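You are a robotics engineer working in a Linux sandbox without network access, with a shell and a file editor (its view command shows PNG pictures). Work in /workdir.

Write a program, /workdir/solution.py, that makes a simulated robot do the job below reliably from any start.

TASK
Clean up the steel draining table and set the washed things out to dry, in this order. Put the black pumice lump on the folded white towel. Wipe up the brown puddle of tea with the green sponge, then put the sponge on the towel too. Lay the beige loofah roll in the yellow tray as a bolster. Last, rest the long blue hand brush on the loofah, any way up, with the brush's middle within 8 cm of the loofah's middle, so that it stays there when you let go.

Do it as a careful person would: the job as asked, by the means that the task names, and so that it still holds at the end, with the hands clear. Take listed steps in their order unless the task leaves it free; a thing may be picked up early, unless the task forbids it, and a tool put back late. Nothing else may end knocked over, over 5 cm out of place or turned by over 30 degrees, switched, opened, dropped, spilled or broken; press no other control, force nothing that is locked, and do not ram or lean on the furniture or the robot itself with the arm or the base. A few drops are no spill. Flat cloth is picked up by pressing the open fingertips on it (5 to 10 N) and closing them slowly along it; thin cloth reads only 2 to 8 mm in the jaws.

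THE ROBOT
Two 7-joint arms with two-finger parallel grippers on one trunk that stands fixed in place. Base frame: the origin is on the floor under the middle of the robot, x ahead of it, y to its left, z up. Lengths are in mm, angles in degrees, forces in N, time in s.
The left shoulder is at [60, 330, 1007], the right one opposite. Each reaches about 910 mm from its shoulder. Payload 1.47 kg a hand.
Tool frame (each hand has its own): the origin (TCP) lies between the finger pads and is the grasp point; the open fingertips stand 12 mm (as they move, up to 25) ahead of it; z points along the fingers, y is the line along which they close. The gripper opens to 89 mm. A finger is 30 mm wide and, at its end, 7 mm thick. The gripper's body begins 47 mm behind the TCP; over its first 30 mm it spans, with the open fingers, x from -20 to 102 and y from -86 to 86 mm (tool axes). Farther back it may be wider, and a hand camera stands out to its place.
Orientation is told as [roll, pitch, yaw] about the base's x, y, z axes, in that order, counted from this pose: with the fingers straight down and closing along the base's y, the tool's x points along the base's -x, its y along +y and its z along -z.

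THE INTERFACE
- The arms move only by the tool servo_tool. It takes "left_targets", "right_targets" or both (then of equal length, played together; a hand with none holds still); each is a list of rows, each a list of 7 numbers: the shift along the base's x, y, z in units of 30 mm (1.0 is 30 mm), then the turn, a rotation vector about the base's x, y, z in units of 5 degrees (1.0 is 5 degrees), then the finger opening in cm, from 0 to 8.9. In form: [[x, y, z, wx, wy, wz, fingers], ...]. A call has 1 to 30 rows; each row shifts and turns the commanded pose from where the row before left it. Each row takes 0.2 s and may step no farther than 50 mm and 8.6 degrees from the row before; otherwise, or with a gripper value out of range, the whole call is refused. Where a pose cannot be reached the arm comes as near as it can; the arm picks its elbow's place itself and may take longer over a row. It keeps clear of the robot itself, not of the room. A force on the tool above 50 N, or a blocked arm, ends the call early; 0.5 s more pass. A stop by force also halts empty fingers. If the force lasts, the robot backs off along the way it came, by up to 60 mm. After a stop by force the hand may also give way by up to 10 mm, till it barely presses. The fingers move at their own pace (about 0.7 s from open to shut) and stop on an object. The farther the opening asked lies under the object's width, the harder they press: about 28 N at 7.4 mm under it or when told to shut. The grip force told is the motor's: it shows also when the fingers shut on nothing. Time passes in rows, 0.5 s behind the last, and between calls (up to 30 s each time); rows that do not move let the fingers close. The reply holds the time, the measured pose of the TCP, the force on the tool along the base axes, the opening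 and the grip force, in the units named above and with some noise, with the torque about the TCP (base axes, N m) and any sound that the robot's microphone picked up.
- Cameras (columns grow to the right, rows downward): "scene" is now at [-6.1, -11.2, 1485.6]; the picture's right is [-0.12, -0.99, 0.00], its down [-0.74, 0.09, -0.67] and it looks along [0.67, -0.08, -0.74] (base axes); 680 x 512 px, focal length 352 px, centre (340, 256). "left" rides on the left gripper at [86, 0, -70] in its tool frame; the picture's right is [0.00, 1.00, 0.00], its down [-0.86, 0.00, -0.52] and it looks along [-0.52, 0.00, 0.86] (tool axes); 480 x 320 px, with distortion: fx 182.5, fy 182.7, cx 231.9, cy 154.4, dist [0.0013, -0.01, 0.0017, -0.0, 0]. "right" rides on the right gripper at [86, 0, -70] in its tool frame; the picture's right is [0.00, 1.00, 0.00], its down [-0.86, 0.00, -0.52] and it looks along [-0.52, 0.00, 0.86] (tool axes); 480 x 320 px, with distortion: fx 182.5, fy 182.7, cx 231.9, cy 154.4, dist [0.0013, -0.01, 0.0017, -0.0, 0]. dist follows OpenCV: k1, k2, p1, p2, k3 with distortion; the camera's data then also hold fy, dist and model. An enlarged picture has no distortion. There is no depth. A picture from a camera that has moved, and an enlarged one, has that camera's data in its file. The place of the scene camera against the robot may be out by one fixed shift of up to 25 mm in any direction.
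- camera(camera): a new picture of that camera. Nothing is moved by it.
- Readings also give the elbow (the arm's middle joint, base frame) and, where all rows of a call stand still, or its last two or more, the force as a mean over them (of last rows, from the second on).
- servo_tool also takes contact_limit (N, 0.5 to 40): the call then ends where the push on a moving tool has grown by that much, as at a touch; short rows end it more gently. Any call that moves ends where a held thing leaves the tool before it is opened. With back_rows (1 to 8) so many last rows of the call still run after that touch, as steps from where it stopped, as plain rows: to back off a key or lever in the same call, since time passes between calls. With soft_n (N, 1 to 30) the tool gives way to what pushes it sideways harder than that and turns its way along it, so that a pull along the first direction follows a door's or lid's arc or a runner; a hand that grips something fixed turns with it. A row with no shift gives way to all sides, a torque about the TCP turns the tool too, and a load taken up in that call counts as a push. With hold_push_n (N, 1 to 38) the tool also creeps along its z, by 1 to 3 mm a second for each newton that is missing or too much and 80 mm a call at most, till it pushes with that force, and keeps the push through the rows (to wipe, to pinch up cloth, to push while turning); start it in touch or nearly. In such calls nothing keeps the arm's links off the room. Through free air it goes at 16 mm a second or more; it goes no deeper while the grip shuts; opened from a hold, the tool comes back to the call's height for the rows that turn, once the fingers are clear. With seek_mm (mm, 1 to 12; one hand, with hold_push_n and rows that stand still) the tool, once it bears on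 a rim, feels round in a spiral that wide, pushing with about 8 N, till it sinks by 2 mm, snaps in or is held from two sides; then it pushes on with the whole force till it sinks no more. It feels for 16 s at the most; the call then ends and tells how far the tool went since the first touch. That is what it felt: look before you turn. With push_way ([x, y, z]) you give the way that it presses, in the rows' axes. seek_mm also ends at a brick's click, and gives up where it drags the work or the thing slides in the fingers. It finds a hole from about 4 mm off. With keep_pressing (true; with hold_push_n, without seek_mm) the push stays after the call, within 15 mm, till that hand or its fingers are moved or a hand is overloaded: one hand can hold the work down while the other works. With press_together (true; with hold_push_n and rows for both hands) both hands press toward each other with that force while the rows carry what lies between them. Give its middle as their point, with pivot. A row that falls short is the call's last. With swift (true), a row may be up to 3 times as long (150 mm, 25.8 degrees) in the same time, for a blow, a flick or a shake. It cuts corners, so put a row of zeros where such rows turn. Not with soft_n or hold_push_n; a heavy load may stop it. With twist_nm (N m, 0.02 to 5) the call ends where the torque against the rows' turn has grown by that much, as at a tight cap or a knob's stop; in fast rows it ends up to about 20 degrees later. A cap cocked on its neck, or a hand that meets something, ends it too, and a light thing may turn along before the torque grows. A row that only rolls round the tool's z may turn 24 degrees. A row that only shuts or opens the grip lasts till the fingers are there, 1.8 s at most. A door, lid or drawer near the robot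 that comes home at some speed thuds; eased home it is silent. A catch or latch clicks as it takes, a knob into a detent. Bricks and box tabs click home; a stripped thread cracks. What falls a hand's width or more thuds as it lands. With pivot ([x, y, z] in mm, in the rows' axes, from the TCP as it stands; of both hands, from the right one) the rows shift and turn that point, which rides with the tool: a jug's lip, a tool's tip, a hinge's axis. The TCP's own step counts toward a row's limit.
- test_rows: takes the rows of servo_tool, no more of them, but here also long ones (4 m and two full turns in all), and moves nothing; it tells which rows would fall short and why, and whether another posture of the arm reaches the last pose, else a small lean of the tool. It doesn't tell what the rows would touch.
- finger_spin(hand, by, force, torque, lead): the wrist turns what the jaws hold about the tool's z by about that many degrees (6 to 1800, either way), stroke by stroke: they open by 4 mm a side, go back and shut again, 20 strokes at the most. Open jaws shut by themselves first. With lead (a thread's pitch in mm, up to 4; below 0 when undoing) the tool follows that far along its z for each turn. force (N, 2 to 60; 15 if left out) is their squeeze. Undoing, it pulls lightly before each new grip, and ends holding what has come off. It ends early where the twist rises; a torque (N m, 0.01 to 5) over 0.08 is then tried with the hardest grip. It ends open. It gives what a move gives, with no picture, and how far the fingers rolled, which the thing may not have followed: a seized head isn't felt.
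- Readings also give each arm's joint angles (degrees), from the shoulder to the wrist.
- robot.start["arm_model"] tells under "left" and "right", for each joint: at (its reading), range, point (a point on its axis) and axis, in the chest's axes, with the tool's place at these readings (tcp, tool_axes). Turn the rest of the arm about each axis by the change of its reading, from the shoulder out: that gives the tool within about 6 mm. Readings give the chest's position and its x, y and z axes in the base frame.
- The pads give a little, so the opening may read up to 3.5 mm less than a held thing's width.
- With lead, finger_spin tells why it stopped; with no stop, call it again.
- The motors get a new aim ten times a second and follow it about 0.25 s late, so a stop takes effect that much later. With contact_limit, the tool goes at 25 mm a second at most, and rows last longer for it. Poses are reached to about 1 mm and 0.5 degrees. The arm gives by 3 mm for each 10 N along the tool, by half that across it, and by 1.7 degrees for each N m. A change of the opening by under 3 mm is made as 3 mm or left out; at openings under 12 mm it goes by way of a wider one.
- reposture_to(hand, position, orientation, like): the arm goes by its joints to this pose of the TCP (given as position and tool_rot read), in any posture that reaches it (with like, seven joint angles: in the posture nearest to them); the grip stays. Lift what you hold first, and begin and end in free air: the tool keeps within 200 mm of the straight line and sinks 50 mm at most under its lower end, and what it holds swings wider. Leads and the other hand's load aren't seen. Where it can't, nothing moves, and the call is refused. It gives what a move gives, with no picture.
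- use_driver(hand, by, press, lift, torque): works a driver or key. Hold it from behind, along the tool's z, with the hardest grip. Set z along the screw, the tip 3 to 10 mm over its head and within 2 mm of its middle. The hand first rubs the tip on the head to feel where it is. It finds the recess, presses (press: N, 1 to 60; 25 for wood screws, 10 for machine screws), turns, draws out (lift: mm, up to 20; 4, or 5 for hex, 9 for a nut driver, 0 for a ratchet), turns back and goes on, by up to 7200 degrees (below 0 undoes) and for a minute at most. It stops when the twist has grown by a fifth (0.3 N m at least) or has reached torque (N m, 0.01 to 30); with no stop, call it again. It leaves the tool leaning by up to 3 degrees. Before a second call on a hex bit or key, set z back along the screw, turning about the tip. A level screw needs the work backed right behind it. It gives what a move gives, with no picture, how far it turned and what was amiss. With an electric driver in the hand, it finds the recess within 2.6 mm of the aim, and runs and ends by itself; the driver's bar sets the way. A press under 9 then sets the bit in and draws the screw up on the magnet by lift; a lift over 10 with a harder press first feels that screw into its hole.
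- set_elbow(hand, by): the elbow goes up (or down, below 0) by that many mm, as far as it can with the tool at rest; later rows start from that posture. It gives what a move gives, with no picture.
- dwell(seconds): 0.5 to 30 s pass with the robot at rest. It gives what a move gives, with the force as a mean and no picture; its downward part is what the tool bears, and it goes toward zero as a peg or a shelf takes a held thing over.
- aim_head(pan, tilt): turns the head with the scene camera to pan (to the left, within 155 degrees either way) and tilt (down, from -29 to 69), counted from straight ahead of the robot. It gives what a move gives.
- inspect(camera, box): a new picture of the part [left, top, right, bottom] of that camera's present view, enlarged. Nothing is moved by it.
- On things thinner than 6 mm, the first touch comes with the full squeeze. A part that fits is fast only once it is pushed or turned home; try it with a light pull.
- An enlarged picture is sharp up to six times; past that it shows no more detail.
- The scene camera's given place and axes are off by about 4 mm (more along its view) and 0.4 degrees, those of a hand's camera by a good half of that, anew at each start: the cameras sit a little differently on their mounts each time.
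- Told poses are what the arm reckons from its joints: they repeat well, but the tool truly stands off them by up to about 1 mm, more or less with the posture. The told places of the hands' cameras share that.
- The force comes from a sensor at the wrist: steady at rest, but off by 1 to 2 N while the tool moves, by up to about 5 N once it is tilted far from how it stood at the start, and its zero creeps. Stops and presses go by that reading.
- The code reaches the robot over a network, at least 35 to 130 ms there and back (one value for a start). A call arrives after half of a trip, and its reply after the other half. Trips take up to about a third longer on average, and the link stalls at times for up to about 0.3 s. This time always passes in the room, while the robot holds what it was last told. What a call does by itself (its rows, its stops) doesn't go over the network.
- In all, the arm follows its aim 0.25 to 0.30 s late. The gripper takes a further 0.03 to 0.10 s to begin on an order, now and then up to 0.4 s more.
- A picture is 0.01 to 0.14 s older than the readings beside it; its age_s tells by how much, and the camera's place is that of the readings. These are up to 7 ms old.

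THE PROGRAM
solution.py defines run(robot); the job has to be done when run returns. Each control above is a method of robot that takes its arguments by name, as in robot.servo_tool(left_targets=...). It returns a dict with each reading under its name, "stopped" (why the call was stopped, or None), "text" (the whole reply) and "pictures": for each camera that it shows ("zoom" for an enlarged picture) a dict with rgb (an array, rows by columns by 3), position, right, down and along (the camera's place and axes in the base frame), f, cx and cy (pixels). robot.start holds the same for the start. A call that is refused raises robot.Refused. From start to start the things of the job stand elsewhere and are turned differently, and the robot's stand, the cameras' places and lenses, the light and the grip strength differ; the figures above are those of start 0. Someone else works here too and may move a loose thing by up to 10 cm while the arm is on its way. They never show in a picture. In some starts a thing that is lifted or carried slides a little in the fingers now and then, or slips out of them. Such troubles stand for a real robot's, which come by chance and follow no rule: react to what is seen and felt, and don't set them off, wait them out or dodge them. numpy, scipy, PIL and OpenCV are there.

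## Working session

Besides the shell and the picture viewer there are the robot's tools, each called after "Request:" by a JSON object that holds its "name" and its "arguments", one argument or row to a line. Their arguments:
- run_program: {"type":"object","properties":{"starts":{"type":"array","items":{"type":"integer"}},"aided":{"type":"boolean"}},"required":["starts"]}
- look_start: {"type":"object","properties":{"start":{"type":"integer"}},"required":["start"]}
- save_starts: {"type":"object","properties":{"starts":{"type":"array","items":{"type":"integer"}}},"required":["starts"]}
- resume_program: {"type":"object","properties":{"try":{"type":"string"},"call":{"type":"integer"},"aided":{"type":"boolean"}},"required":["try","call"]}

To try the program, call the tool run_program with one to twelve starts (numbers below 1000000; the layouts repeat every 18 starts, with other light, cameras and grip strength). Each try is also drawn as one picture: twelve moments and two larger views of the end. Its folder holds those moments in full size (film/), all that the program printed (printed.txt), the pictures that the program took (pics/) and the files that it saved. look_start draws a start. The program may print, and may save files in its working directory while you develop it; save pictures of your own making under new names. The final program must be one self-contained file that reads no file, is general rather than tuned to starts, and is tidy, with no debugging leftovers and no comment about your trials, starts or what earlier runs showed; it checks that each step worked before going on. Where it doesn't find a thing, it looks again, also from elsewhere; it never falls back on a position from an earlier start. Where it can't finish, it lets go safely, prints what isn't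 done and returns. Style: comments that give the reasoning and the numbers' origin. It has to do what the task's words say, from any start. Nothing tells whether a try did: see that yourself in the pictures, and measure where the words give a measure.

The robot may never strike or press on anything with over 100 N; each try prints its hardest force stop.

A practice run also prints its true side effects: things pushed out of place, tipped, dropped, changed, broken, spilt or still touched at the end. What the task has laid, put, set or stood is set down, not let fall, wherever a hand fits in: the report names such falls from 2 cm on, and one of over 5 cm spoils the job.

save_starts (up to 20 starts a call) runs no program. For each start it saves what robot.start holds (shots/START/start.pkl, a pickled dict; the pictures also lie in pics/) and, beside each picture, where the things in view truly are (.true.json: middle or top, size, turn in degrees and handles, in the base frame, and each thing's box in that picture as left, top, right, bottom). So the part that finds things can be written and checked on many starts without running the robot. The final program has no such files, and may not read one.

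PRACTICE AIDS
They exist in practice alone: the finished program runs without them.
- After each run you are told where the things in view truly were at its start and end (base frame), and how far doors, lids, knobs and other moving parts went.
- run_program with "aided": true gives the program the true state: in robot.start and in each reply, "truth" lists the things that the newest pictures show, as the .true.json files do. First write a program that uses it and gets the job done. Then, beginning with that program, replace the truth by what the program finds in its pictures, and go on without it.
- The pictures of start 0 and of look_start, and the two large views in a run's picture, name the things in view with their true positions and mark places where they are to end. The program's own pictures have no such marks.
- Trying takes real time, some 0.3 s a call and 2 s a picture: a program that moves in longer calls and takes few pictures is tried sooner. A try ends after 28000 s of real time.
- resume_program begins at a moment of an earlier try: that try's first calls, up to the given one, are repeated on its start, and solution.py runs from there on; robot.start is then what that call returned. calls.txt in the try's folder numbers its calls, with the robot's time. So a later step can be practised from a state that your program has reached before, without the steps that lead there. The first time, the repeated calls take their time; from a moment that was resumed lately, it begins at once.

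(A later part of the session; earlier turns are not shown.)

```bash
cd /workdir && cat src/e_plan.py src/f_goals.py
```

```text
# ---------------------------------------------------------------------------------------------------
# Planning. All costs are on one scale: 1 is a slight drawback, 5 a serious one.
# ---------------------------------------------------------------------------------------------------

NEVER = np.inf
STAND_OFF = 90.0          # a hand comes in straight along its fingers from this far
HOVER = 60.0              # a thing comes straight down from this high: its underside clears the tray's rim
BRUSH_BALANCE = 48.0      # its centre of mass lies this far from its middle, towards the head

# tool: the TCP's pose in the thing's frame. width: the thing's width between the pads.
# squeeze: the opening to ask for.
Grip = namedtuple("Grip", "tool width squeeze cost")
Hold = namedtuple("Hold", "hand grip")
Goal = namedtuple("Goal", "pose bearer cost")      # bearer: the name of what the thing is to lie on
# How to hold the thing, and what comes next: it goes to the goal, or to a meeting with a taker.
Route = namedtuple("Route", "cost hold meeting taker goal")
NO_ROUTE = Route(NEVER, None, None, None, None)

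# Poses of the brush for a hand-over, in the table's frame: over the table and low, so that it would not
# fall far if it slipped.
MEETINGS = np.array([frame(spot, yaw, 0, roll) for spot in product((-150, -80, -10), range(-200, 201, 80), (165, 205, 245))
                     for yaw in range(0, 360, 15) for roll in range(0, 360, 30)])


def other(hand):
    return HANDS[1 - HANDS.index(hand)]


def backed(tool, by):
    return shifted(tool, -by * tool[:3, 2])


def lean(tool):
    return np.degrees(np.arccos(np.clip(-tool[2, 2], -1, 1)))


def reach(hand, poses, tools):
    """Stretch, twist and bend of an arm for each tool pose (rows) on a thing at each pose (columns).

    Stretch is the distance from the shoulder to the wrist, which lies 247 mm behind the TCP and 76 mm to
    one side; it is 649 at most. Twist is about what the last joint reads; that turns 175 either way.
    Bend is the angle between the hand and the line from the shoulder.
    """
    shoulder = carried(inverse(poses), [SHOULDER[hand]])[:, 0]
    x, y, z = np.moveaxis(-247 * UP - carried(inverse(tools), shoulder), -1, 0)
    across = np.hypot(x, y)
    return np.hypot(z, across - 76), np.degrees(np.arctan2(y, x)), np.degrees(np.arctan2(across, z))


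def reach_of(hand, tool):
    return np.ravel(reach(hand, tool[None], np.eye(4)[None]))


def strain(hand, poses, tools, most_lean=55):
    """The cost of those postures, with room left in every limit for the moves just before and after.
    At the table a hand cannot lean by more than about 55 degrees; in the air it may. With little bend the
    hand comes into line with the forearm, and the wrist may fold over the other way."""
    stretch, twist, bend = reach(hand, poses, tools)
    steep = -tools[:, :3, 2] @ poses[:, 2, :3].T > np.cos(np.radians(most_lean))
    possible = steep & (stretch > 270) & (stretch < 630) & (np.abs(twist) < 140)
    cost = ((stretch - 455) / 135) ** 6 + (twist / 100) ** 4 + (np.maximum(50 - bend, 0) / 12) ** 2
    return np.where(possible, cost, NEVER)


def crowding(margin):
    """The cost of passing this near to something. Places and sizes are known to about 3 mm."""
    return (max(12 - margin, 0) / 3.5) ** 2 if margin > -3 else NEVER


@lru_cache(None)
def hand_balls(opening):
    return np.vstack([box.balls() for box in hand_boxes(opening)])


def arm_balls(hand, tool, opening):
    """The hand and the wrist, in the tool's frame. The wrist of an upright hand stands out towards the
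    shoulder; that of a hand leaning far over may stand out on any side, as the elbow happens to go."""
    spread = (-30, 0, 30) if lean(tool) < 50 else range(0, 360, 45)
    sides = np.radians(np.add(bearing(local(tool, SHOULDER[hand])), spread))
    return np.r_[hand_balls(round(opening)), [(76 * np.cos(side), 76 * np.sin(side), -247, 72) for side in sides]]


@lru_cache(None)
def thing_balls(name):
    return np.vstack([box.balls() for box in SHAPES[name].solid])


def placed(pose, balls):
    return np.c_[carried(pose, balls[:, :3]), balls[:, 3]]


def lowest(tool, grip):
    """The height of the lowest point of the shut fingers."""
    balls = placed(tool, hand_balls(round(grip.width)))
    return (balls[:, 2] - balls[:, 3]).min()


class Obstacles:
    """Boxes at poses, and how near a set of balls comes to them."""

    def __init__(self, solids):
        self.frames = inverse(np.array([pose @ frame(box.middle) for pose, box in solids]))
        self.radii = np.array([[box.radius] for _, box in solids])
        self.cores = np.array([[box.half - box.radius] for _, box in solids])

    def clearance(self, balls, *poses):
        balls = np.vstack([placed(pose, balls) for pose in poses])
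        beyond = np.abs(carried(self.frames, balls[:, :3])) - self.cores
        distance = np.linalg.norm(np.maximum(beyond, 0), axis=-1) + np.minimum(beyond.max(-1), 0)
        return (distance - self.radii - balls[:, 3]).min()


@lru_cache(None)
def grips(name):
    """The ways to hold a thing: at a point, from a side (roll), closing along a direction (yaw), with the
    fingers' lowest corner some depth past that point, and with the hand tilted in the plane of the pads."""
    if name == "pumice":        # tips 2 mm above the table, and best across its short side
        slants = [(yaw, abs(np.sin(np.radians(yaw)))) for yaw in range(0, 360, 20)]
        ways = [((-3, 1, 0), 0, yaw, 12, 39 + 21 * slant, 25, 2 * slant ** 2) for yaw, slant in slants]
    elif name == "sponge":      # pinched by a third (7 N), with 8 mm of it free below the tips to wipe with
        ways = [((0, 0, 0), roll, yaw, depth, width, 0.64 * width, 0)
                for roll, depth, width in ((0, 8, 66), (-90, 15, 32)) for yaw in (0, 180)]
    elif name == "loofah":      # round, so the tips go well past its axis
        ways = [((x, 0, 0), roll, yaw, depth, 61, 52, abs(x) / 25 + abs(roll) / 20 + (16 - depth) / 4)
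                for x in (0, -25, 25) for roll in (0, -15, 15, -30, 30) for yaw in (0, 180) for depth in (16, 10)]
    else:                       # by the block; from the bristles' side the tips end 2 mm short of its back
        sides = (0, 0, 8, 36), (0, 180, 22, 36), (-7, 90, 12, 63), (-7, -90, 12, 63)
        ways = [((x, 0, z), roll, yaw, depth, width, width - 10, ((x - BRUSH_BALANCE) / 30) ** 2 + (width > 36) * 3)
                for x in (5, 25, 48, 68, 90) for z, roll, depth, width in sides for yaw in (0, 180)]
    thing = Obstacles([(np.eye(4), box) for box in SHAPES[name].solid])
    found = []
    for (point, roll, yaw, depth, width, squeeze, cost), tilt in product(ways, (-15, 0, 12, 22, 32, 42)):
        # The pumice narrows upwards. Tilted pads on its ends bear on the slopes and squeeze it out.
        if name == "pumice" and (tilt > 32 or tilt and width > 47):
            continue
        # The middle of a pad lies 10 mm behind its tip and 15 mm from its edges.
        pad = 10 * np.cos(np.radians(tilt)) + 15 * abs(np.sin(np.radians(tilt))) - depth
        tool = backed(frame(point, roll=roll) @ frame(pad * UP, yaw, tilt) @ FLIP, fingertip(width) - 10)
        if thing.clearance(hand_balls(OPEN), tool) > 4:
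            found.append(Grip(tool, width, squeeze, cost + (tilt / (20 if name == "pumice" else 32)) ** 2))
    return found


def release_opening(grip):
    """Wide enough to draw off any of the things: stray bristles stand 58 mm apart."""
    return np.clip(round(grip.width) + 20, 76, OPEN)


# A hand in its own frame, also drawn back by 40 mm.
PARTING_HAND = Obstacles([(frame(-by * UP), box) for by in (0, 40) for box in hand_boxes(OPEN - 20)])


def sharing(given, taken):
    """The cost of two hands on one thing, the one coming in and the other going off."""
    tool = inverse(given.tool) @ taken.tool
    margin = PARTING_HAND.clearance(hand_balls(OPEN - 20), tool, backed(tool, 40))
    return crowding(margin + 3) if margin > 3 else NEVER     # the hands know each other's place to 2 mm


def cheapest(costs, extra, limit=NEVER, patience=400):
    """The least cost under a limit, and its index, once extra(index, room) is added to each. That is slow,
    so it is asked for as few as possible, and told how much room there is for it."""
    best = None
    for index in np.argsort(costs)[:patience]:
        if costs[index] >= limit:
            break
        total = costs[index] + extra(index, limit - costs[index])
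        if total < limit:
            limit, best = total, index
    return (NEVER if best is None else limit), best


def coordinates(tool):
    """Position, lean from the vertical (a rotation vector) and spin. Moving evenly in these never swings
    the hand further over than it is at either end."""
    axis = np.cross(tool[:3, 2], UP)
    over = axis / max(np.linalg.norm(axis), 1e-9) * lean(tool)
    upright = Rotation.from_rotvec(-over, degrees=True).as_matrix() @ tool[:3, :3] @ FLIP[:3, :3]
    return np.r_[tool[:3, 3], over, bearing(upright[:, 0])]


def ends(hand, start, goal, twist):
    """The coordinates of two poses, with the spin going the way round that the last joint allows."""
    a, b = coordinates(start), coordinates(goal)
    twist += wrap(reach_of(hand, start)[1] - twist)
    turn = reach_of(hand, goal)[1] - twist
    b[6] = a[6] + turn + wrap(b[6] - a[6] - turn)
    return a, b


def sweep(corners, step=32.0, turn=6.5):
    """Tool poses along the lines through some coordinates, a row apart, starting and ending gently."""
    corners = np.array(corners)
    change = np.diff(corners, axis=0)
    length = np.maximum(np.linalg.norm(change[:, :3], axis=1) / step,
                        (np.linalg.norm(change[:, 3:6], axis=1) + np.abs(change[:, 6])) / turn) + 1e-6
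    count = int(np.ceil(length.sum()))
    shares = np.r_[0, 0.3, 0.7, np.ones(count - 1), 0.7, 0.3] if count > 1 else np.r_[0, 1]
    at = np.cumsum(shares) / shares.sum() * length.sum()
    poses = []
    for row in np.transpose([np.interp(at, np.r_[0, np.cumsum(length)], column) for column in corners.T]):
        pose = frame(row[:3], row[6]) @ FLIP
        pose[:3, :3] = Rotation.from_rotvec(row[3:6], degrees=True).as_matrix() @ pose[:3, :3]
        poses.append(pose)
    return poses


def into_reach(hand, tool, low=290.0, high=636.0):
    """The pose, slid on the level towards or away from the shoulder until the arm reaches it."""
    for _ in range(12):
        stretch = reach_of(hand, tool)[0]
        outwards = (backed(tool, 247)[:3, 3] - SHOULDER[hand]) * (1, 1, 0)
        tool = shifted(tool, outwards / np.linalg.norm(outwards) * (np.clip(stretch, low, high) - stretch))
    return tool


class Planner:
    """Chooses hands, grips, places and paths for one thing (or none) among all the others."""

    def __init__(self, world, name, refused=()):
        self.world, self.name, self.refused = world, name, refused
        self.solids = [(world.table, box) for box in ROOM]
        self.solids += [(pose, box) for thing, pose in world.poses.items() if thing != name
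                        for box in SHAPES[thing].solid]
        self.above = lru_cache(None)(self.above)

    def above(self, floor):
        """The obstacles for a thing on some floor: all but what it lies on and what is lower still."""
        return Obstacles([(pose, box) for pose, box in self.solids
                          if carried(pose, box.skin)[:, 2].max() > floor + 8])

    def failed(self, hand, tool):
        return any(hand == tried and nearly(tool, pose, 30, 14) for tried, pose in self.refused)

    def taking(self, hold):
        """The cost of taking the thing up, and the opening that best shares the room inside and outside."""
        pose = self.world.poses[self.name]
        tool, floor = pose @ hold.grip.tool, self.world.floor(self.name, pose[:3, 3]) or TOP
        if self.failed(hold.hand, tool) or lowest(tool, hold.grip) < floor:
            return NEVER, OPEN
        way_in = [backed(tool, by) for by in (0, 25, 55, STAND_OFF)]
        openings = {min(round(hold.grip.width) + spare, OPEN) for spare in (9, 13, 18, 24, 34)}
        margin, opening = max((min((opening - hold.grip.width) / 2,
                                   self.above(floor).clearance(arm_balls(hold.hand, tool, opening), *way_in)), opening)
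                              for opening in openings)
        return crowding(margin), opening

    def leaving(self, hold, goal):
        """The cost of setting the thing down and drawing the hand away. If it has slid up in the hand, the
        fingertips touch down first, and it falls the last few millimetres."""
        tool, obstacles = goal.pose @ hold.grip.tool, self.above(LEVEL[goal.bearer])
        fall = max(LEVEL[goal.bearer] - lowest(tool, hold.grip), 0)
        if self.failed(hold.hand, tool) or fall > 15:
            return NEVER
        ways = [tool, backed(tool, 40), backed(tool, STAND_OFF), shifted(tool, HOVER * UP)]
        margin = min(obstacles.clearance(arm_balls(hold.hand, tool, release_opening(hold.grip)), *ways),
                     obstacles.clearance(thing_balls(self.name), goal.pose, shifted(goal.pose, HOVER * UP)))
        return crowding(margin) + min(2 * fall, 5)

    def route(self, goals, hold=None, via=None):
        """The best way to one of the goals, or to a place on the table from which they are easier to reach.
        hold: how the thing is held, if it is. via: poses of which the first hand must also reach one."""
        route = self.one_leg(goals, hold, via)
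        if route.cost > 9:       # a second grip and set-down are worth it only to avoid serious drawbacks
            relay = self.one_leg(self.staging(goals), hold, via, limit=route.cost - 7)
            return relay._replace(cost=relay.cost + 7) if relay.cost < NEVER else route
        return route

    def one_leg(self, goals, hold, via=None, limit=NEVER):
        """The best way to a goal that costs less than the limit. The brush may change hands twice on the
        way, which turns it over even where only one arm reaches; nothing else has room for two hands."""
        ways = grips(self.name) + ([hold.grip] if hold else [])
        holds = [Hold(hand, grip) for hand in HANDS for grip in ways]
        tools, own = np.array([grip.tool for grip in ways]), np.array([way.grip.cost for way in holds])
        present = np.array([bool(hold) and way.grip is hold.grip for way in holds])
        hands = np.array([way.hand for way in holds])

        def strains(poses, **limits):
            return np.vstack([strain(hand, np.array(poses), tools, **limits) for hand in HANDS])

        if not goals:
            return NO_ROUTE
        if hold:
            take = np.where(present & (hands == hold.hand), 0, NEVER)
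        else:
            take = own + strains([self.world.poses[self.name]])[:, 0]
            take += [self.taking(way)[0] if cost < NEVER else 0 for way, cost in zip(holds, take)]
        if via is not None:
            take += strains(via).min(1)
        leave = strains([goal.pose for goal in goals]) + [goal.cost for goal in goals]
        passes = 2 * (self.name == "brush")
        if passes:
            meetings = self.world.table @ MEETINGS
            meet = strains(meetings, most_lean=98).astype(np.float32) + (MEETINGS[:, 2, 3] - 165) / 200
        taking_over = np.where(present, NEVER, own + 3)
        # What each hold will cost at the least, with no, one and two more hand-overs allowed.
        least = [leave.min(1)]
        for _ in range(passes):
            by_other = {other(hand): (taking_over + least[-1])[hands == hand].min() for hand in HANDS}
            least.append(np.minimum(least[0], [by_other[hand] for hand in hands]))

        @lru_cache(None)
        def set_down(k):
            return cheapest(leave[k], lambda g, _: self.leaving(holds[k], goals[g]), patience=40)

        @lru_cache(None)
        def best_meeting(k, j):
            shared = sharing(holds[k].grip, holds[j].grip)
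            return (NEVER, None) if shared == NEVER else cheapest(
                meet[k] + meet[j] + shared, lambda m, _: self.meeting(meetings[m], holds[k], holds[j]), patience=30)

        def onward(k, passes, limit):
            """The cost from a hold to the goal, if under the limit, and the hold to change to, if any."""
            def beyond_least(j, room):
                met = best_meeting(k, j)[0]
                return met + onward(j, passes - 1, room - met + least[passes - 1][j])[0] - least[passes - 1][j] \
                    if met < room else NEVER

            direct = set_down(k)[0]
            if passes:
                cost, j = cheapest(np.where(hands != hands[k], taking_over + least[passes - 1], NEVER),
                                   beyond_least, min(limit, direct))
                if j is not None:
                    return cost, j
            return direct, None

        # Fewer hand-overs are tried first: the limit that they set cuts the longer search short.
        best = NO_ROUTE
        for n in range(passes + 1):
            cost, k = cheapest(take + least[n], lambda k, room: onward(k, n, room + least[n][k])[0] - least[n][k], limit)
            if k is not None:
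                j = onward(k, n, cost - take[k] + 0.01)[1]
                limit, best = cost - 1, Route(cost, holds[k], *(
                    (None, None, goals[set_down(k)[1]]) if j is None else (meetings[best_meeting(k, j)[1]], holds[j], None)))
        return best

    def meeting(self, pose, *holds):
        """The cost of the hands' meeting with the thing at a pose. They keep 30 mm more room than at a grip."""
        margins = [self.above(0).clearance(thing_balls(self.name), pose)]
        for hand, grip in holds:
            tool = pose @ grip.tool
            if self.failed(hand, tool) or reach_of(hand, backed(tool, STAND_OFF))[0] < 310:
                return NEVER
            margins.append(self.above(0).clearance(arm_balls(hand, tool, OPEN - 20), tool, backed(tool, STAND_OFF)))
        return crowding(min(margins) - 30)

    def staging(self, goals=None):
        """Free, dry places on the table, costed by how easily the goals are reached from them."""
        shape, balls, obstacles = SHAPES[self.name], thing_balls(self.name), self.above(TOP)
        # The brush lies on its bristles or its back; the others stay the way up that they are.
        lying = shape.stances[:2] if self.name == "brush" else [self.world.stance_of(self.name)]
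        places = []
        for x, y, yaw in product(range(-220, 221, 40), range(-320, 321, 40), range(0, 360, 30)):
            for way_up in lying:
                pose = self.world.table @ frame((x, y, 0), yaw) @ way_up
                corners = carried(pose, shape.solid[0].skin[::8])
                if self.world.on_table(corners, 45) and not self.world.near_tea(corners, 30):
                    room = obstacles.clearance(balls[::3], pose)
                    if room > 20:
                        places.append(Goal(pose, "table", max(70 - room, 0) / 15))
        if not goals or not places:
            return places
        tools, own = np.array([grip.tool for grip in grips(self.name)]), [grip.cost for grip in grips(self.name)]
        onward = np.full(len(places), NEVER)
        for hand in HANDS:
            leave = strain(hand, np.array([goal.pose for goal in goals]), tools) + [goal.cost for goal in goals]
            take = strain(hand, np.array([place.pose for place in places]), tools)
            onward = np.minimum(onward, (take + (leave.min(1) + own)[:, None]).min(0))
        return [place._replace(cost=place.cost + cost) for place, cost in zip(places, onward) if cost < NEVER]

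    def strokes(self, hold, wet):
        """Lanes for the sponge (each a list of its poses) that cover the wet points and touch nothing."""
        lying, obstacles = self.world.stance_of("sponge"), self.above(TOP)
        best = NEVER, []
        for yaw, inset in product(range(0, 360, 15), (28, 38)):
            axes = frame(wet.mean(0), bearing(self.world.table[:3, 0]) + yaw)
            points = local(axes, wet)[:, :2]
            low, high = points.min(0), points.max(0)
            spread = max((high[0] - low[0]) / 2 - inset, 5)
            arm = arm_balls(hold.hand, axes @ lying @ hold.grip.tool, hold.grip.width)
            balls = np.r_[placed(hold.grip.tool, arm), thing_balls("sponge")]
            missed, lanes, cost = np.ones(len(wet), bool), [], 0
            for x in (low[0] + high[0]) / 2 + np.linspace(-spread, spread, 2 + int(spread // 30)):
                ys = np.arange(low[1] - 20, high[1] + 30, 10)
                poses = np.array([axes @ frame((x, y, 0)) @ lying for y in ys])
                strains = strain(hold.hand, poses, hold.grip.tool[None])[0]
                free = [effort < NEVER and self.world.on_table(pose[:3, 3], 30)
                        and obstacles.clearance(balls, pose) > 7 for pose, effort in zip(poses, strains)]
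                run = max(np.split(np.arange(len(ys)), np.flatnonzero(np.diff(free)) + 1),
                          key=lambda part: len(part) * free[part[0]])
                if free[run[0]]:
                    lanes.append(poses[run])
                    cost = max(cost, strains[run].max() + (len(ys) - len(run)) / 4)
                    # The pinched sponge is 100 x 44 mm; count on 8 mm less all round.
                    missed &= (np.abs(points[:, 0] - x) > 42) | (points[:, 1] < ys[run[0]] - 14) \
                        | (points[:, 1] > ys[run[-1]] + 14)
            # Strokes along the table's front edge push no tea over it.
            cost += 60 * missed.mean() + inset / 50 + abs(np.sin(np.radians(yaw)))
            if lanes and cost < best[0]:
                best = cost, lanes
        return best[1]

    def path(self, hand, start, goal, twist, opening, load, more_solids):
        """Tool poses from start to goal that keep the hand and its load (balls in the tool's frame) 25 mm
        from everything, or as near to that as the two ends allow. The lowest and straightest way is taken."""
        obstacles = Obstacles(self.solids + more_solids)

        def clearance(pose):
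            return obstacles.clearance(np.r_[arm_balls(hand, pose, opening), load], pose)

        a, b = ends(hand, start, goal, twist)
        room = clearance(start), clearance(goal)
        low, high = np.sort([290, 636, reach_of(hand, start)[0], reach_of(hand, goal)[0]])[[0, -1]]
        best = -NEVER, None
        for lift, back, level in sorted(product((0, 35, 70, 105, 140, 180), (0, 60, 130, 200), (False, True)),
                                        key=lambda way: way[0] + 2 * way[1] + way[2] * abs(a[2] - b[2]) / 2):
            pull = np.r_[-back * self.world.table[:3, 0], np.zeros(4)]      # away from the wall and the shelf
            over_a, over_b = a.copy(), b.copy()
            over_a[2], over_b[2] = np.maximum([a[2], b[2]], level * max(a[2], b[2])) + lift
            poses = [into_reach(hand, pose, low, high)
                     for pose in sweep([a, over_a, over_a + pull, over_b + pull, over_b, b])]
            spare = min(clearance(pose) - min(
                25, *(near + 0.3 * np.linalg.norm((pose - end)[:2, 3]) for near, end in zip(room, (start, goal))))
                for pose in poses)
            best = max(best, (spare, poses), key=lambda entry: entry[0])
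            if spare > -2:
                break
        return best[1] if best[0] > -15 else None


def on_towel(world, name):
    """Places on either half of the towel, so that the pumice and the sponge each get one."""
    towel, lying = world.poses["towel"], world.stance_of(name)
    return [Goal(frame((*carried(towel, [(x, y, 0)])[0, :2], LEVEL["towel"]), yaw) @ lying, "towel",
                 ((abs(x) - 48) / 12) ** 2 + (y / 16) ** 2)
            for x in (-62, -48, -34, 34, 48, 62) for y in (-20, 0, 20) for yaw in range(0, 360, 15)]


def on_loofah(loofah):
    """The brush on its flat back, along the roll, tilted 5 degrees as it comes to rest. Its centre of mass
    is then well within the roll's length, and its middle 68 mm from the roll's (32 along, 59.5 above).
    Its handle clears the tray, so the loofah alone bears it."""
    level = frame(loofah[:3, 3], bearing(loofah[:3, 0]))
    return [Goal(level @ frame(yaw=yaw) @ frame((-32, 0, 59.5), pitch=5, roll=180), "loofah", 0) for yaw in (0, 180)]


def in_tray(world):
    """The loofah in the tray's middle, slanted a little if that makes it easier to lay the brush on it."""
    tray, goals = world.poses["tray"], []
    tools = np.array([grip.tool for grip in grips("brush")])
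    own = np.array([grip.cost for grip in grips("brush")])
    for slant in (0, -8, 8, -16, 16):
        pose = frame((*tray[:2, 3], LEVEL["tray"]), bearing(tray[:3, 0]) + slant) @ SHAPES["loofah"].stances[0]
        brush = np.array([goal.pose for goal in on_loofah(pose)])
        later = min(12, *((strain(hand, brush, tools).min(1) + own).min() for hand in HANDS))
        goals += [Goal(pose @ frame(yaw=yaw, roll=roll), "tray", (slant / 10) ** 2 + later / 2 + abs(roll) / 30)
                  for yaw in (0, 180) for roll in (0, -15, 15, -30, 30)]
    least = min(goal.cost for goal in goals)
    return [goal._replace(cost=goal.cost - least) for goal in goals]
```

```bash
cd /workdir && cat src/g_body.py
```

```text
# ---------------------------------------------------------------------------------------------------
# The robot
# ---------------------------------------------------------------------------------------------------

class Mishap(Exception):
    """Something went wrong that a fresh look and a new plan may mend."""


class Body:
    """The arms, fingers and cameras, in terms of poses."""

    def __init__(self, robot):
        self.robot, self.state = robot, robot.start
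        self.opening = dict.fromkeys(HANDS, OPEN)      # as asked for
        self.head_shift = np.zeros(3)

    def tool(self, hand):
        roll, pitch, yaw = self.state[f"{hand}_tool_rot"]
        return frame(self.state[f"{hand}_position"], yaw, pitch, roll) @ FLIP

    def twist(self, hand):
        return self.state[f"{hand}_joint angles"][6] * (1 if hand == "left" else -1)

    def width(self, hand):
        return self.state[f"{hand}_opening"]

    def gripping(self, hand):
        """The jaws are never told to shut fully, so they press only on something. The sponge gives 7 N."""
        return self.state[f"{hand}_grasp_force"] > 2.5

    def rows(self, hand, poses):
        return [[*((b - a)[:3, 3] / 30).tolist(),
                 *(Rotation.from_matrix(b[:3, :3] @ a[:3, :3].T).as_rotvec(degrees=True) / 5).tolist(),
                 self.opening[hand] / 10] for a, b in zip(poses, poses[1:])]

    def follow(self, paths, **options):
        """Move one hand or both through lists of poses. Returns why that ended early, or None."""
        length = max(map(len, paths.values()))
        rows = {hand: self.rows(hand, poses + poses[-1:] * (length - len(poses))) for hand, poses in paths.items()}
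        for first in range(0, length - 1, 30):
            self.state = self.robot.servo_tool(**{f"{hand}_targets": rows[hand][first:first + 30] for hand in rows},
                                               **options)
            if self.state["stopped"]:
                return self.state["stopped"]
        return None

    def swing(self, paths):
        """Follow long paths with the elbows up. An arm lets its elbow drift sideways as the hand leans
        over, and the drying rack hangs only 240 mm beside the right shoulder, at the elbow's height."""
        leaning = max(np.linalg.norm(coordinates(poses[-1])[3:6] - coordinates(poses[0])[3:6])
                      for poses in paths.values())
        length = max(map(len, paths.values())) - 1
        stride = int(np.ceil(length / max(np.ceil(leaning / 30), 1)))
        for first in range(0, length, stride):
            stopped = self.follow({hand: poses[min(first, len(poses) - 1):first + stride + 1]
                                   for hand, poses in paths.items()})
            if stopped:
                return stopped
            for hand in paths:
                across = np.cross(backed(self.tool(hand), 247)[:3, 3] - SHOULDER[hand], UP)
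                if abs((self.state[f"{hand}_elbow"] - SHOULDER[hand]) @ across) > 75 * np.linalg.norm(across):
                    self.state = self.robot.set_elbow(hand=hand, by=120)
                    if self.state["stopped"]:
                        return self.state["stopped"]
        return None

    def line(self, hand, goal, step=32.0):
        return sweep(ends(hand, self.tool(hand), goal, self.twist(hand)), step, min(step / 2, 6.5))

    def slide(self, hand, goal, step=32.0, **options):
        return self.follow({hand: self.line(hand, goal, step)}, **options)

    def fingers(self, hand, opening, step=OPEN):
        """Open or shut a hand. If it opens in small steps, what it lets go settles between the pads."""
        self.opening[hand] = float(opening)
        widths = [*np.arange(self.width(hand) + step, opening, step).tolist(), *[self.opening[hand]] * 2]
        self.state = self.robot.servo_tool(**{f"{hand}_targets": [[0] * 6 + [width / 10] for width in widths]})

    def folded_over(self, hand):
        return self.state[f"{hand}_joint angles"][5] < 0

    def unfold(self, hand):
        """Bring the arm into its usual posture, with the elbow up and the wrist bent down."""
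        self.state = self.robot.reposture_to(hand=hand, position=self.state[f"{hand}_position"],
                                             orientation=self.state[f"{hand}_tool_rot"],
                                             like=[0, -25, 0, 115, 0, 90, 0])
        return self.state["stopped"]

    def view(self, camera, box=None):
        """A picture from a hand or from the head; the head's may be of a part only, enlarged."""
        if box is None:
            picture = self.robot.camera(camera=camera)["pictures"][camera]
        else:
            picture = self.robot.inspect(camera=camera, box=box)["pictures"]["zoom"]
        in_the_way = []
        for hand in HANDS:
            if hand == camera:
                in_the_way += skins(before_own_camera(self.width(hand)), self.tool(hand))
            else:
                in_the_way += skins(hand_boxes(self.width(hand)), self.tool(hand)) + arm_solids(
                    self.robot.start["arm_model"][hand], self.state[f"{hand}_joint angles"],
                    frame(self.state["chest position"]))
        return View(picture, in_the_way, camera == "scene", self.head_shift * (camera == "scene"))
```

```bash
cd /workdir && cat src/h_job.py; cat build.sh; cat dev/z_dev.py
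```

```text
# ---------------------------------------------------------------------------------------------------
# The job
# ---------------------------------------------------------------------------------------------------

class Failure(Exception):
    """The job cannot be finished."""


def looking(position, heading, tilt=0.0):
    """A tool pose with the camera on the side of the heading and the fingers tilted that way."""
    return frame(position, heading + 180, tilt) @ FLIP


def resting_pose(hand, table_yaw):
    """Beside the table's front corner, where the arm hides nothing from the head."""
    side = 1 if hand == "left" else -1
    return frame(SHOULDER[hand], table_yaw) @ looking((280, side * 120, 90), side * 20)


class Worker:
    """Looks at things, carries them about and keeps track of what is where."""

    def __init__(self, robot):
        self.body = Body(robot)
        self.world = self.overview = None
        self.held = self.hold = None     # the name of the thing in hand, and how it is held
        self.laid = {}                   # on what each thing was set down; one that fell is not in here
        self.refused = []                # hands and poses that did not work

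    # ----- Looking -----

    def survey(self):
        """Find the table and what is on it, and correct the head's camera by those of the hands."""
        body = self.body
        pan, tilt = body.state["head pan, tilt"]
        body.swing({hand: body.line(hand, resting_pose(hand, 0)) for hand in HANDS})
        for turn in (0, -35, 35, -70, 70):
            if turn:
                body.state = body.robot.aim_head(pan=pan + turn, tilt=tilt)
            self.overview = body.view("scene")
            table, score = find_table(self.overview)
            if score > 0.9:      # four plain edges score 1.2 or more, four hidden ones 0.7
                break
        else:
            raise Failure("the table was not found")
        if abs(bearing(table[:3, 0])) > 10:
            body.swing({hand: body.line(hand, resting_pose(hand, bearing(table[:3, 0]))) for hand in HANDS})
            self.overview = body.view("scene")
            table, _ = find_table(self.overview)

        self.world = World(table)
        head = self.view("scene")
        self.world.update([head])
        self.travel({"left": self.viewpoint("left", 170), "right": self.viewpoint("right", -190)})
        views = [self.view(hand) for hand in HANDS]
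        pairs = []
        for view, name in product(views, ("sponge", "cup", "tray", "loofah", "brush")):
            if name in self.world.poses:
                seen = Fitter(name, [view], self.world.poses).refine(self.world.poses[name], step=16)
                if seen.fit > 0.6 and seen.seen > 0.7:
                    pairs.append((self.world.poses[name][:3, 3], seen.pose[:3, 3]))
        if len(pairs) >= 3:
            middle = head.project(table[None, :3, 3])
            body.head_shift = camera_shift(head.position, pairs)
            head.position += body.head_shift
            self.world = World(frame(head.unproject(middle, TOP)[0], bearing(table[:3, 0])))
        for view in (head, *views):
            view.set_table(self.world.table)
        self.world.update([head, *views])

    def viewpoint(self, hand, y, x=-50):
        """A pose from which a hand's camera sees a third of the table, 300 mm from the shelf's front."""
        return into_reach(hand, self.world.table @ looking((x, y, 240), 0, 15), 320, 620)

    def view(self, camera, around=None):
        """The head's picture is enlarged to the table and what stands on it, or to some points."""
        box = None
        if camera == "scene":
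            if around is None:
                around = carried(self.world.table, np.r_[ROOM[0].skin * (1.1, 1.15, 0), [(200, 0, 190)]])
            pixels = self.overview.project(around)
            box = np.clip([pixels.min(0), pixels.max(0)], 0, self.overview.size).astype(int).ravel().tolist()
        view = self.body.view(camera, box)
        view.set_table(self.world.table)
        return view

    def look(self, *hands):
        """Bring the world up to date. A hand that leans far over sees the blue walls, not the table."""
        views = [self.view("scene")] + [self.view(hand) for hand in hands if lean(self.body.tool(hand)) < 60]
        if self.held:
            self.track_held(views)
            for view in views:
                view.hide(covering(self.held, self.world.poses[self.held]))
        self.world.update(views, self.held)
        return views

    def track_held(self, views):
        """A thing can slide between the pads only in their plane: two shifts and a turn. The two small
        things need no watching, since they are set down by touch with room to spare all round."""
        tool = self.body.tool(self.hold.hand)
        pose = tool @ inverse(self.hold.grip.tool)
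        if self.held in ("loofah", "brush"):
            fitter = Fitter(self.held, views, {})
            pads = frame(tool[:3, 3]) @ frame(-pose[:3, 3]) @ pose       # the thing's axes, at the TCP
            turns = [pads @ frame((0, 0, z), pitch=pitch) @ inverse(pads) @ pose
                     for z, pitch in product((0, -10, 10), range(-36, 37, 6))]
            seen = max((fitter.refine(start, ("x", "z", "pitch")) for start in (pose, max(turns, key=fitter.score))),
                       key=lambda sighting: fitter.score(sighting.pose))
            if seen.fit > max(0.5, fitter.judge(pose).fit + 0.1) and seen.seen > 0.5:
                # This far above the table the head's camera may be 8 mm out, so less is no slide.
                slide = inverse(pads) @ seen.pose @ inverse(pose) @ pads
                x, z, pitch = slide[0, 3], slide[2, 3], np.degrees(np.arctan2(slide[0, 2], slide[0, 0]))
                pose = pads @ frame((x * (abs(x) > 9), 0, z * (abs(z) > 13)), pitch=pitch * (abs(pitch) > 3)) \
                    @ inverse(pads) @ pose
        self.world.assume(self.held, pose)
        self.hold = Hold(self.hold.hand, self.hold.grip._replace(tool=inverse(pose) @ tool))

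    def look_round(self):
        """Look from one place after another, for as long as the caller goes on. What is in hand stays
        over the table meanwhile, and the other hand out of its way."""
        movers = [self.hold.hand] if self.held else HANDS
        self.rest(*([other(self.hold.hand)] if self.held else HANDS))
        yield self.look()
        for hand, y, x in (("left", 60, -80), ("right", -200, -50), ("left", 270, -50), ("right", -20, 20)):
            if hand in movers:
                self.rest(other(hand))
                self.travel({hand: self.viewpoint(hand, y, x)})
                yield self.look(hand)

    def find(self, *names):
        """Make sure of where some things are. One that stays hidden is taken to be where it last was."""
        missing = set(names) - set(self.world.poses if self.held else self.world.fresh)
        for _ in self.look_round() if missing else ():
            missing -= self.world.fresh
            if not missing:
                break
        for name in names:
            if name not in self.world.poses:
                raise Failure(f"the {name} cannot be found")

    def gauge_loofah(self, above):
        """The brush stays on the roll only within 5 mm of its ridge, and hides it from straight above.
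        So the carrying hand looks from both sides, which also cancels the pull of the roll's shadow."""
        hand, views = self.hold.hand, []
        for side in (1, -1):
            self.travel({hand: into_reach(hand, shifted(above, side * 110 * above[:3, 1] + 20 * UP))})
            views += self.look(hand)[1:]
        if views and "loofah" in self.world.poses:
            seen = Fitter("loofah", views, {"tray": self.world.poses["tray"]}).refine(self.world.poses["loofah"], step=4)
            if seen.fit > 0.5 and seen.seen > 0.5:
                self.world.poses["loofah"] = seen.pose
                self.world.exact.add("loofah")

    # ----- Moving -----

    def planner(self, name):
        return Planner(self.world, name, self.refused)

    def refuse(self, hand, tool, problem):
        self.refused.append((hand, tool))
        raise Mishap(problem)

    def check(self, stopped=None):
        """After any move: whether the thing is still in hand, and whether the move came to its end."""
        if self.held and not self.body.gripping(self.hold.hand):
            name, (hand, grip) = self.held, self.hold
            self.held = self.hold = None
            self.world.lose(name)
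            self.body.fingers(hand, min(grip.width + 10, OPEN))
            self.draw_back(hand)
            raise Mishap(f"the {name} slipped out of the {hand} hand")
        if stopped:
            raise Mishap(stopped)

    def travel(self, goals):
        """Take hands to poses in free air, round whatever is in the way."""
        body, paths = self.body, {}
        for hand, goal in goals.items():
            load = np.zeros((0, 4))
            solids = [(body.tool(other(hand)), box) for box in hand_boxes(body.width(other(hand)))]
            if self.held and hand == self.hold.hand:
                load = placed(inverse(self.hold.grip.tool), thing_balls(self.held))
            elif self.held:
                pose = body.tool(self.hold.hand) @ inverse(self.hold.grip.tool)
                solids += [(pose, box) for box in SHAPES[self.held].solid]
            paths[hand] = self.planner(self.held).path(hand, body.tool(hand), goal, body.twist(hand),
                                                       max(body.opening[hand], body.width(hand)), load, solids)
            if paths[hand] is None:
                self.refuse(hand, goal, f"the {hand} hand has no clear path")
        self.check(body.swing(paths))

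    def approach(self, hand, goal, purpose):
        """Take one hand exactly to a pose in free air; purpose is the pose that it is to go on to."""
        body = self.body
        if body.folded_over(hand):       # that costs 150 mm of reach
            self.travel({hand: shifted(self.viewpoint(hand, SHOULDER[hand][1] / 3, -200), 60 * UP)})
            self.check(body.unfold(hand))
        try:
            self.travel({hand: goal})
        except Mishap:
            self.refused.append((hand, purpose))
            raise
        if 2 < apart(body.tool(hand), goal)[0] < 25:     # a load may have kept the hand from it
            self.check(body.slide(hand, goal))
        if not nearly(body.tool(hand), goal, 8, 4):
            self.refuse(hand, purpose, f"the {hand} arm fell short")

    def rest(self, *hands):
        goals = {hand: resting_pose(hand, bearing(self.world.table[:3, 0])) for hand in hands}
        goals = {hand: goal for hand, goal in goals.items() if apart(self.body.tool(hand), goal)[0] > 40}
        if goals:
            self.travel(goals)

    def draw_back(self, hand):
        self.body.slide(hand, into_reach(hand, backed(self.body.tool(hand), STAND_OFF), 260, 645), step=15)

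    def close_on(self, hold, tool):
        """Bring open fingers round a thing, feeling for anything in their way, and shut them."""
        body, (hand, grip) = self.body, hold
        stopped = body.slide(hand, backed(tool, 55)) or body.slide(hand, tool, step=6, contact_limit=6)
        if apart(body.tool(hand), tool)[0] > 6:
            problem = stopped or f"the {hand} arm fell short"
        else:
            opening, before = body.opening[hand], body.tool(hand)
            body.fingers(hand, grip.squeeze)
            # Pads that bear on a slope, or on the wrong part, push the hand away or stay too far apart.
            if body.gripping(hand) and body.width(hand) < grip.width + 8 and nearly(body.tool(hand), before, 6, 4):
                return
            problem = f"the {hand} hand got no proper hold"
            body.fingers(hand, opening)
        self.draw_back(hand)
        self.refuse(hand, tool, problem)

    def take(self, name, hold):
        """Pick a thing up, unless it turns out to have moved: that calls for a new plan."""
        body, (hand, grip), planned = self.body, hold, self.world.poses[name]
        self.rest(other(hand))
        body.opening[hand] = OPEN
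        self.approach(hand, into_reach(hand, backed(planned @ grip.tool, STAND_OFF + 10)), planned @ grip.tool)
        self.look(hand)
        if name not in self.world.fresh:
            self.refuse(hand, planned @ grip.tool, f"the {name} is not to be seen where it was")
        pose = self.world.poses[name]
        cost, opening = self.planner(name).taking(hold)
        if cost == NEVER or not nearly(pose, planned, 20, 25):
            return
        body.fingers(hand, opening)
        self.laid.pop(name, None)
        self.close_on(hold, pose @ grip.tool)
        self.held, self.hold = name, hold
        self.check(body.slide(hand, into_reach(hand, shifted(body.tool(hand), 50 * UP), 260, 645), step=12))

    def hand_over(self, meeting, taker):
        """Pass the thing to the other hand, unless it turns out to have slid too far for the grip chosen."""
        body, giver = self.body, self.hold.hand
        self.rest(taker.hand)
        self.approach(giver, meeting @ self.hold.grip.tool, meeting @ self.hold.grip.tool)
        body.opening[taker.hand] = min(taker.grip.width + 33, OPEN)
        self.approach(taker.hand, backed(meeting @ taker.grip.tool, STAND_OFF), meeting @ taker.grip.tool)
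        self.look()
        pose = self.world.poses[self.held]
        if sharing(self.hold.grip, taker.grip) == NEVER or not nearly(pose, meeting, 30, 20):
            return
        self.close_on(taker, pose @ taker.grip.tool)
        body.fingers(giver, min(self.hold.grip.width + 33, OPEN))
        self.hold = taker
        self.draw_back(giver)
        self.check()
        self.rest(giver)

    def touch_down(self, tool):
        """Lower what is in hand until something bears it. The wrist's reading wavers by up to 2 N in motion.
        A thing that has slid down in the fingers touches early; the tray's rim would be 36 mm early."""
        body, hand = self.body, self.hold.hand
        stopped = body.slide(hand, shifted(tool, 14 * UP), step=5, contact_limit=4) \
            or body.slide(hand, shifted(tool, -16 * UP), step=2, contact_limit=2.5)
        self.check()
        if not stopped or body.tool(hand)[2, 3] - tool[2, 3] > 25:
            self.check(body.slide(hand, into_reach(hand, shifted(tool, HOVER * UP))))
            self.refuse(hand, tool, f"the {self.held} met {'something' if stopped else 'nothing'} on its way down")

    def put(self, goal):
        """Set the thing down at a goal, unless what it is to lie on turns out to have moved far."""
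        body, world, name, hand = self.body, self.world, self.held, self.hold.hand
        bearer = world.poses.get(goal.bearer, world.table)
        tool = goal.pose @ self.hold.grip.tool
        self.rest(other(hand))
        if goal.bearer == "loofah":
            self.gauge_loofah(shifted(tool, HOVER * UP))
        self.approach(hand, into_reach(hand, shifted(tool, HOVER * UP)), tool)
        self.look(hand)
        now = world.poses.get(goal.bearer, world.table)
        goal = goal._replace(pose=now @ inverse(bearer) @ goal.pose)
        if not nearly(now, bearer, 20, 15) or self.planner(name).leaving(self.hold, goal) == NEVER:
            return
        tool = goal.pose @ self.hold.grip.tool
        self.check(body.slide(hand, shifted(tool, 42 * UP)))
        self.touch_down(tool)
        body.fingers(hand, release_opening(self.hold.grip), step=5)
        world.assume(name, goal.pose)
        self.held = self.hold = None
        self.laid[name] = goal.bearer
        self.draw_back(hand)
        self.look(hand)
        self.find(name)

    def follow(self, name, route):
        """Take the next step of a route."""
        if route.cost == NEVER:
            self.refused.clear()
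            raise Mishap(f"no way was found to move the {name}")
        if not self.held:
            self.take(name, route.hold)
        elif route.meeting is not None:
            self.hand_over(route.meeting, route.taker)
        else:
            self.put(route.goal)

    def advance(self, name, goals, via=None):
        self.follow(name, self.planner(name).route(goals, self.hold, via))

    def set_aside(self):
        """Free the hand by laying what it holds on a clear part of the table."""
        planner = self.planner(self.held)
        self.follow(self.held, planner.one_leg(planner.staging(), self.hold))


Step = namedtuple("Step", "words thing done work")


class Job(Worker):
    """The steps in their order, each with the test of whether it is done."""

    def __init__(self, robot):
        super().__init__(robot)
        self.wipes = 0
        self.steps = [
            Step("put the pumice on the towel", "pumice", lambda: self.lies_on("pumice", "towel"), self.pumice_to_towel),
            Step("wipe up the tea", "sponge", self.dry, self.wipe),
            Step("put the sponge on the towel", "sponge", lambda: self.lies_on("sponge", "towel"), self.sponge_to_towel),
            Step("lay the loofah in the tray", "loofah", lambda: self.lies_on("loofah", "tray"), self.loofah_to_tray),
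            Step("rest the brush on the loofah", "brush", self.brush_rests, self.brush_to_loofah)]

    def lies_on(self, name, bearer, margin=20):
        """It was set down there, and its middle is still well within the bearer's outline."""
        return self.laid.get(name) == bearer and name in self.world.poses \
            and self.world.over(bearer, self.world.poses[name][:3, 3], margin)

    def dry(self):
        return self.wipes > 0 and not len(self.world.wet)

    def brush_rests(self):
        """On the roll, its middle is 60 mm higher than the roll's; anywhere else, 10 mm at most."""
        if not self.lies_on("brush", "loofah", -10):
            return False
        offset = self.world.poses["brush"][:3, 3] - self.world.poses["loofah"][:3, 3]
        return offset[2] > 45 and np.linalg.norm(offset) < 78

    def pumice_to_towel(self):
        self.find("pumice", "towel")
        self.advance("pumice", on_towel(self.world, "pumice"))

    def sponge_to_towel(self, via=None):
        self.find("sponge", "towel")
        self.advance("sponge", on_towel(self.world, "sponge"), via)

    def loofah_to_tray(self):
        self.find("loofah", "tray")
        self.advance("loofah", in_tray(self.world))

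    def brush_to_loofah(self):
        self.find("brush", "loofah", "tray")
        self.advance("brush", on_loofah(self.world.poses["loofah"]))

    def find_tea(self):
        """The puddle is the plainest patch; it covers some 4000 square mm, a stain a tenth of that at most."""
        for views in self.look_round():
            for view in views:
                patches, _ = self.world.tea(view)
                if patches and len(patches[0]) > 100:
                    self.world.wet = patches[0]
                    return
        raise Failure("the tea cannot be found")

    def wipe(self):
        """Fetch the sponge, or wipe with it once over all that is wet and look at the result."""
        body, world = self.body, self.world
        if not self.held:
            self.find("sponge")
            return self.sponge_to_towel([frame(world.wet.mean(0), yaw) @ world.stance_of("sponge")
                                         for yaw in range(0, 360, 30)])
        if self.wipes == 6:
            raise Failure("the tea does not come off")
        hand, grip = self.hold
        self.rest(other(hand))
        self.look(hand)
        for lane in self.planner("sponge").strokes(self.hold, world.wet):
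            tools = [pose @ grip.tool for pose in lane]
            self.approach(hand, shifted(tools[0], 35 * UP), tools[0])
            self.touch_down(tools[0])
            # 6 N flattens the sponge on the steel and still leaves the fingertips off it.
            self.check(body.follow({hand: tools + tools[-2::-1]}, hold_push_n=6, push_way=[0, 0, -1]))
            self.check(body.slide(hand, shifted(body.tool(hand), 40 * UP), step=15))
        self.wipes += 1
        aside = 200 * np.sign(SHOULDER[hand][1]) * world.table[:3, 1] + 90 * UP
        self.travel({hand: into_reach(hand, shifted(body.tool(hand), aside))})
        self.look()
        world.recheck_tea(self.view("scene", world.wet.mean(0) + 110 * DIRECTIONS * (1, 1, 0)))

    def undone(self):
        return [step for step in self.steps if not step.done()]

    def next_move(self):
        """Do the next part of the first step that is not done. Returns whether the job is finished."""
        if not self.wipes and not len(self.world.wet):
            self.find_tea()
        elif not self.undone():
            self.rest(*HANDS)
            self.look()
            self.find("pumice", "sponge", "brush")
            self.rest(*HANDS)
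            return not self.undone()
        elif self.held in (None, self.undone()[0].thing):
            self.undone()[0].work()
        else:
            self.set_aside()
        return False

    def wind_up(self):
        """Leave the table safe: nothing in hand, and the hands clear of it."""
        if self.held:
            self.set_aside()
            return False
        self.rest(*HANDS)
        return True

    def persist(self, move, tries):
        """Make moves until one reports the end, with a fresh look after every mishap."""
        mishaps = []
        for _ in range(tries):
            try:
                if move():
                    return True
            except (Mishap, self.body.robot.Refused) as mishap:
                mishaps.append(str(mishap))
                if mishaps.count(str(mishap)) > 10:
                    raise Failure(f"again and again {mishap}") from None
                print(f"Trying again: {mishap}.")
                self.look(*[hand for hand in HANDS if self.world.on_table(self.body.tool(hand)[:3, 3], -50)])
        return False


def run(robot):
    job = Job(robot)
    try:
        job.survey()
        if job.persist(job.next_move, 60):       # the job takes some 14 moves when nothing goes wrong
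            print("All done.")
            return
        print("Giving up after too many tries.")
    except (Failure, Mishap, robot.Refused) as failure:
        print(f"Giving up: {failure}.")
    if job.world:
        with suppress(Failure):
            job.persist(job.wind_up, 8)
    print(f"Not done: {'; '.join(step.words for step in job.undone()) or 'the last check'}.")
#!/bin/sh
cd /workdir
if [ "$1" = final ]; then cat src/*.py > solution.py; else cat src/*.py dev/z_dev.py > solution.py; fi
python3 -m py_compile solution.py && wc -l solution.py; rm -rf __pycache__


# ======================= development wrapper (not part of the final program) =======================
import re, pickle, time, traceback, functools
_KEY={'pumice l':'pumice','folded h':'towel','sponge':'sponge','loofah':'loofah','hand bru':'brush','dosing c':'cup','laundry ':'soap'}
def _things(truths):
    T={}
    for t in truths:
        n=t['name']
        if n.startswith('pocket finds tray'):
            c=list(t.get('top',t.get('centre'))); c[2]=880; T['tray']=(c,t['yaw'],0)
        elif n=='sensor soap dispenser': T['dispenser']=(t['centre'],t['yaw']+90,0)
        elif n=='sponge' and 'corners' in t:
            C=np.array(t['corners']); e=max([C[1]-C[0],C[2]-C[1]],key=np.linalg.norm); T['sponge']=(t['centre'],bearing(e),0)
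        elif n[:8] in _KEY: T[_KEY[n[:8]]]=(t['centre'],t.get('yaw',0),t.get('tilt',0))
    return T
class _Rec:
    def __init__(self,robot):
        self._r=robot; self.start=robot.start; self.Refused=robot.Refused; self.log=[]; self.truth={}; self.t=0; self.pics=0; self.lines=[]; self.looks=[]; self.press=0
    def __getattr__(self,n):
        def f(**kw):
            r=getattr(self._r,n)(**kw)
            k=dict(r); k['pictures']={c:{a:b for a,b in p.items() if a!='rgb'} for c,p in r.get('pictures',{}).items()}
            self.log.append((n,kw,k)); self.t=r.get('time_s',self.t)
            if r.get('pictures'): self.pics+=1; self.truth.update(_things(r.get('truth',[])))
            m=re.search(r'hardest press of base, trunk or arm so far: ([0-9.]+)',r.get('text',''))
            if m and float(m.group(1))>self.press+0.5: self.press=float(m.group(1)); _p('  PRESS',self.press)
            if r.get('stopped') and 'as much as was asked' not in r['stopped']: _p('  STOP',r['stopped'][:200])
            return r
        return f
_R=[None]
def _p(*a): _R[0].lines.append(' '.join(['[%3d %5.1f]'%(len(_R[0].log),_R[0].t),*map(str,a)]))
_print=print
def print(*a,**k): _print(*a,**k); _p('**',*a)
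def _d(T): return '(%.0f,%.0f,%.0f)'%tuple(T[:3,3])
def _wrap(cls,name,before=None,after=None):
    f=getattr(cls,name)
    @functools.wraps(f)
    def g(self,*a,**k):
        if before: before(self,*a,**k)
        r=f(self,*a,**k)
        if after: after(self,r,*a,**k)
        return r
    setattr(cls,name,g)
def _upd(w,r,views,held=None):
    out=[]; T=_R[0].truth; last=getattr(w,'_last',{})
    for n in SHAPES:
        if n not in w.poses: out.append(n[:3]+'--'); continue
        P=w.poses[n]; tag=n[:3]+('' if n in w.fresh else '#' if n==held else '?')
        if n in T:
            d=P[:3,3]-T[n][0]; dy=wrap(bearing(P[:3,0])-T[n][1],SHAPES[n].period) if n not in('cup','pumice') else 0
            big=np.abs(d).max()>5 or abs(dy)>4 or n==held
            out.append(tag+('(%.0f,%.0f,%.0f|%.0f)'%(*d,dy) if big else ''))
            if n in last and np.abs(np.subtract(last[n],T[n][0])).max()>4 and n!=held: out[-1]+='->%s'%(np.round(T[n][0]).astype(int).tolist())
        else:
            mv=n not in last or np.abs(last[n]-P[:3,3]).max()>6
            out.append(tag+(_d(P)+'%.0f'%bearing(P[:3,0]) if mv else ''))
    w._last={n:(np.array(T[n][0]) if n in T else w.poses[n][:3,3].copy()) for n in w.poses}
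    _p('  see',len(views),' '.join(out))
_wrap(World,'update',after=_upd)
def _h(h,P):
    T=P@h.grip.tool; return '%s[x%.0f w%.0f lean%.0f st%.0f tw%.0f b%.0f]'%(h.hand[0].upper(),h.grip.tool[0,3],h.grip.width,np.degrees(np.arccos(-T[2,2])),*reach_of(h.hand,T))
_wrap(Planner,'route',after=lambda s,r,*a,**k:_p('route',s.name,'%.1f'%r.cost,*([] if r.hold is None else [_h(r.hold,s.world.poses[s.name])]+([r.goal.bearer,_h(r.hold,r.goal.pose),_d(r.goal.pose)] if r.goal else ['meet'+_d(r.meeting)+'%.0f'%bearing(r.meeting[:3,0]),_h(r.hold,r.meeting),_h(r.taker,r.meeting)]))))
_wrap(Body,'fingers',after=lambda s,r,h,o,step=0:_p('  fingers',h,'%.0f -> %.1f, %.1f N'%(o,s.width(h),s.state[h+'_grasp_force']),_d(s.tool(h))))
_wrap(Worker,'touch_down',after=lambda s,r,tool:_p('  touch gap %.1f'%(s.body.tool(s.hold.hand)[2,3]-tool[2,3])))
_wrap(World,'tea',after=lambda s,r,v:_p('  tea',[(len(p),*local(s.table,p.mean(0))[:2].round().astype(int).tolist()) for p in r[0]]))
def _lookb(s,*hands):
    _R[0].looks.append(dict(pic=_R[0].pics,call=len(_R[0].log),state={k:v for k,v in s.body.state.items() if k not in('pictures','truth')},shift=s.body.head_shift.copy(),table=s.world.table,poses=dict(s.world.poses),held=s.held,hold=s.hold and (s.hold.hand,tuple(s.hold.grip))))
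def _looka(s,r,*hands): _R[0].looks[-1].update(n=len(r),after=dict(s.world.poses),truth=dict(_R[0].truth))
_wrap(Worker,'look',_lookb,_looka)
def _gauge(s,r,above):
    T=_R[0].truth.get('loofah'); P=s.world.poses.get('loofah')
    if T and P is not None: _p('  gauge along %.1f lateral %.1f yaw %.1f'%(*local(frame(T[0],T[1]),P[:3,3])[:2],wrap(bearing(P[:3,0])-T[1],180)))
_wrap(Worker,'gauge_loofah',after=_gauge)
_wrap(Body,'unfold',after=lambda s,r,h:_p('  UNFOLD',h,s.state[h+'_joint angles']))
def _tb(s,views): s._g=s.hold.grip.tool
def _ta(s,r,views):
    d=apart(s._g,s.hold.grip.tool)
    if d[0]>0.1 or d[1]>0.1: _p('  slid %.1f mm %.1f deg'%d)
_wrap(Worker,'track_held',_tb,_ta)
_run=run
def run(robot):
    _R[0]=rec=_Rec(robot); t=time.process_time()
    try: _run(rec)
    except Exception: print(traceback.format_exc())
    finally:
        print('cpu %.0f s, sim %.0f s, %d calls'%(time.process_time()-t,rec.t,len(rec.log)))
        if 'replay' not in vars(robot):
            open('trace.txt','w').write('\n'.join(rec.lines)+'\n')
            st=dict(robot.start); st['pictures']={}
            pickle.dump(dict(start=st,log=rec.log,looks=rec.looks),open('rec.pkl','wb'))
```

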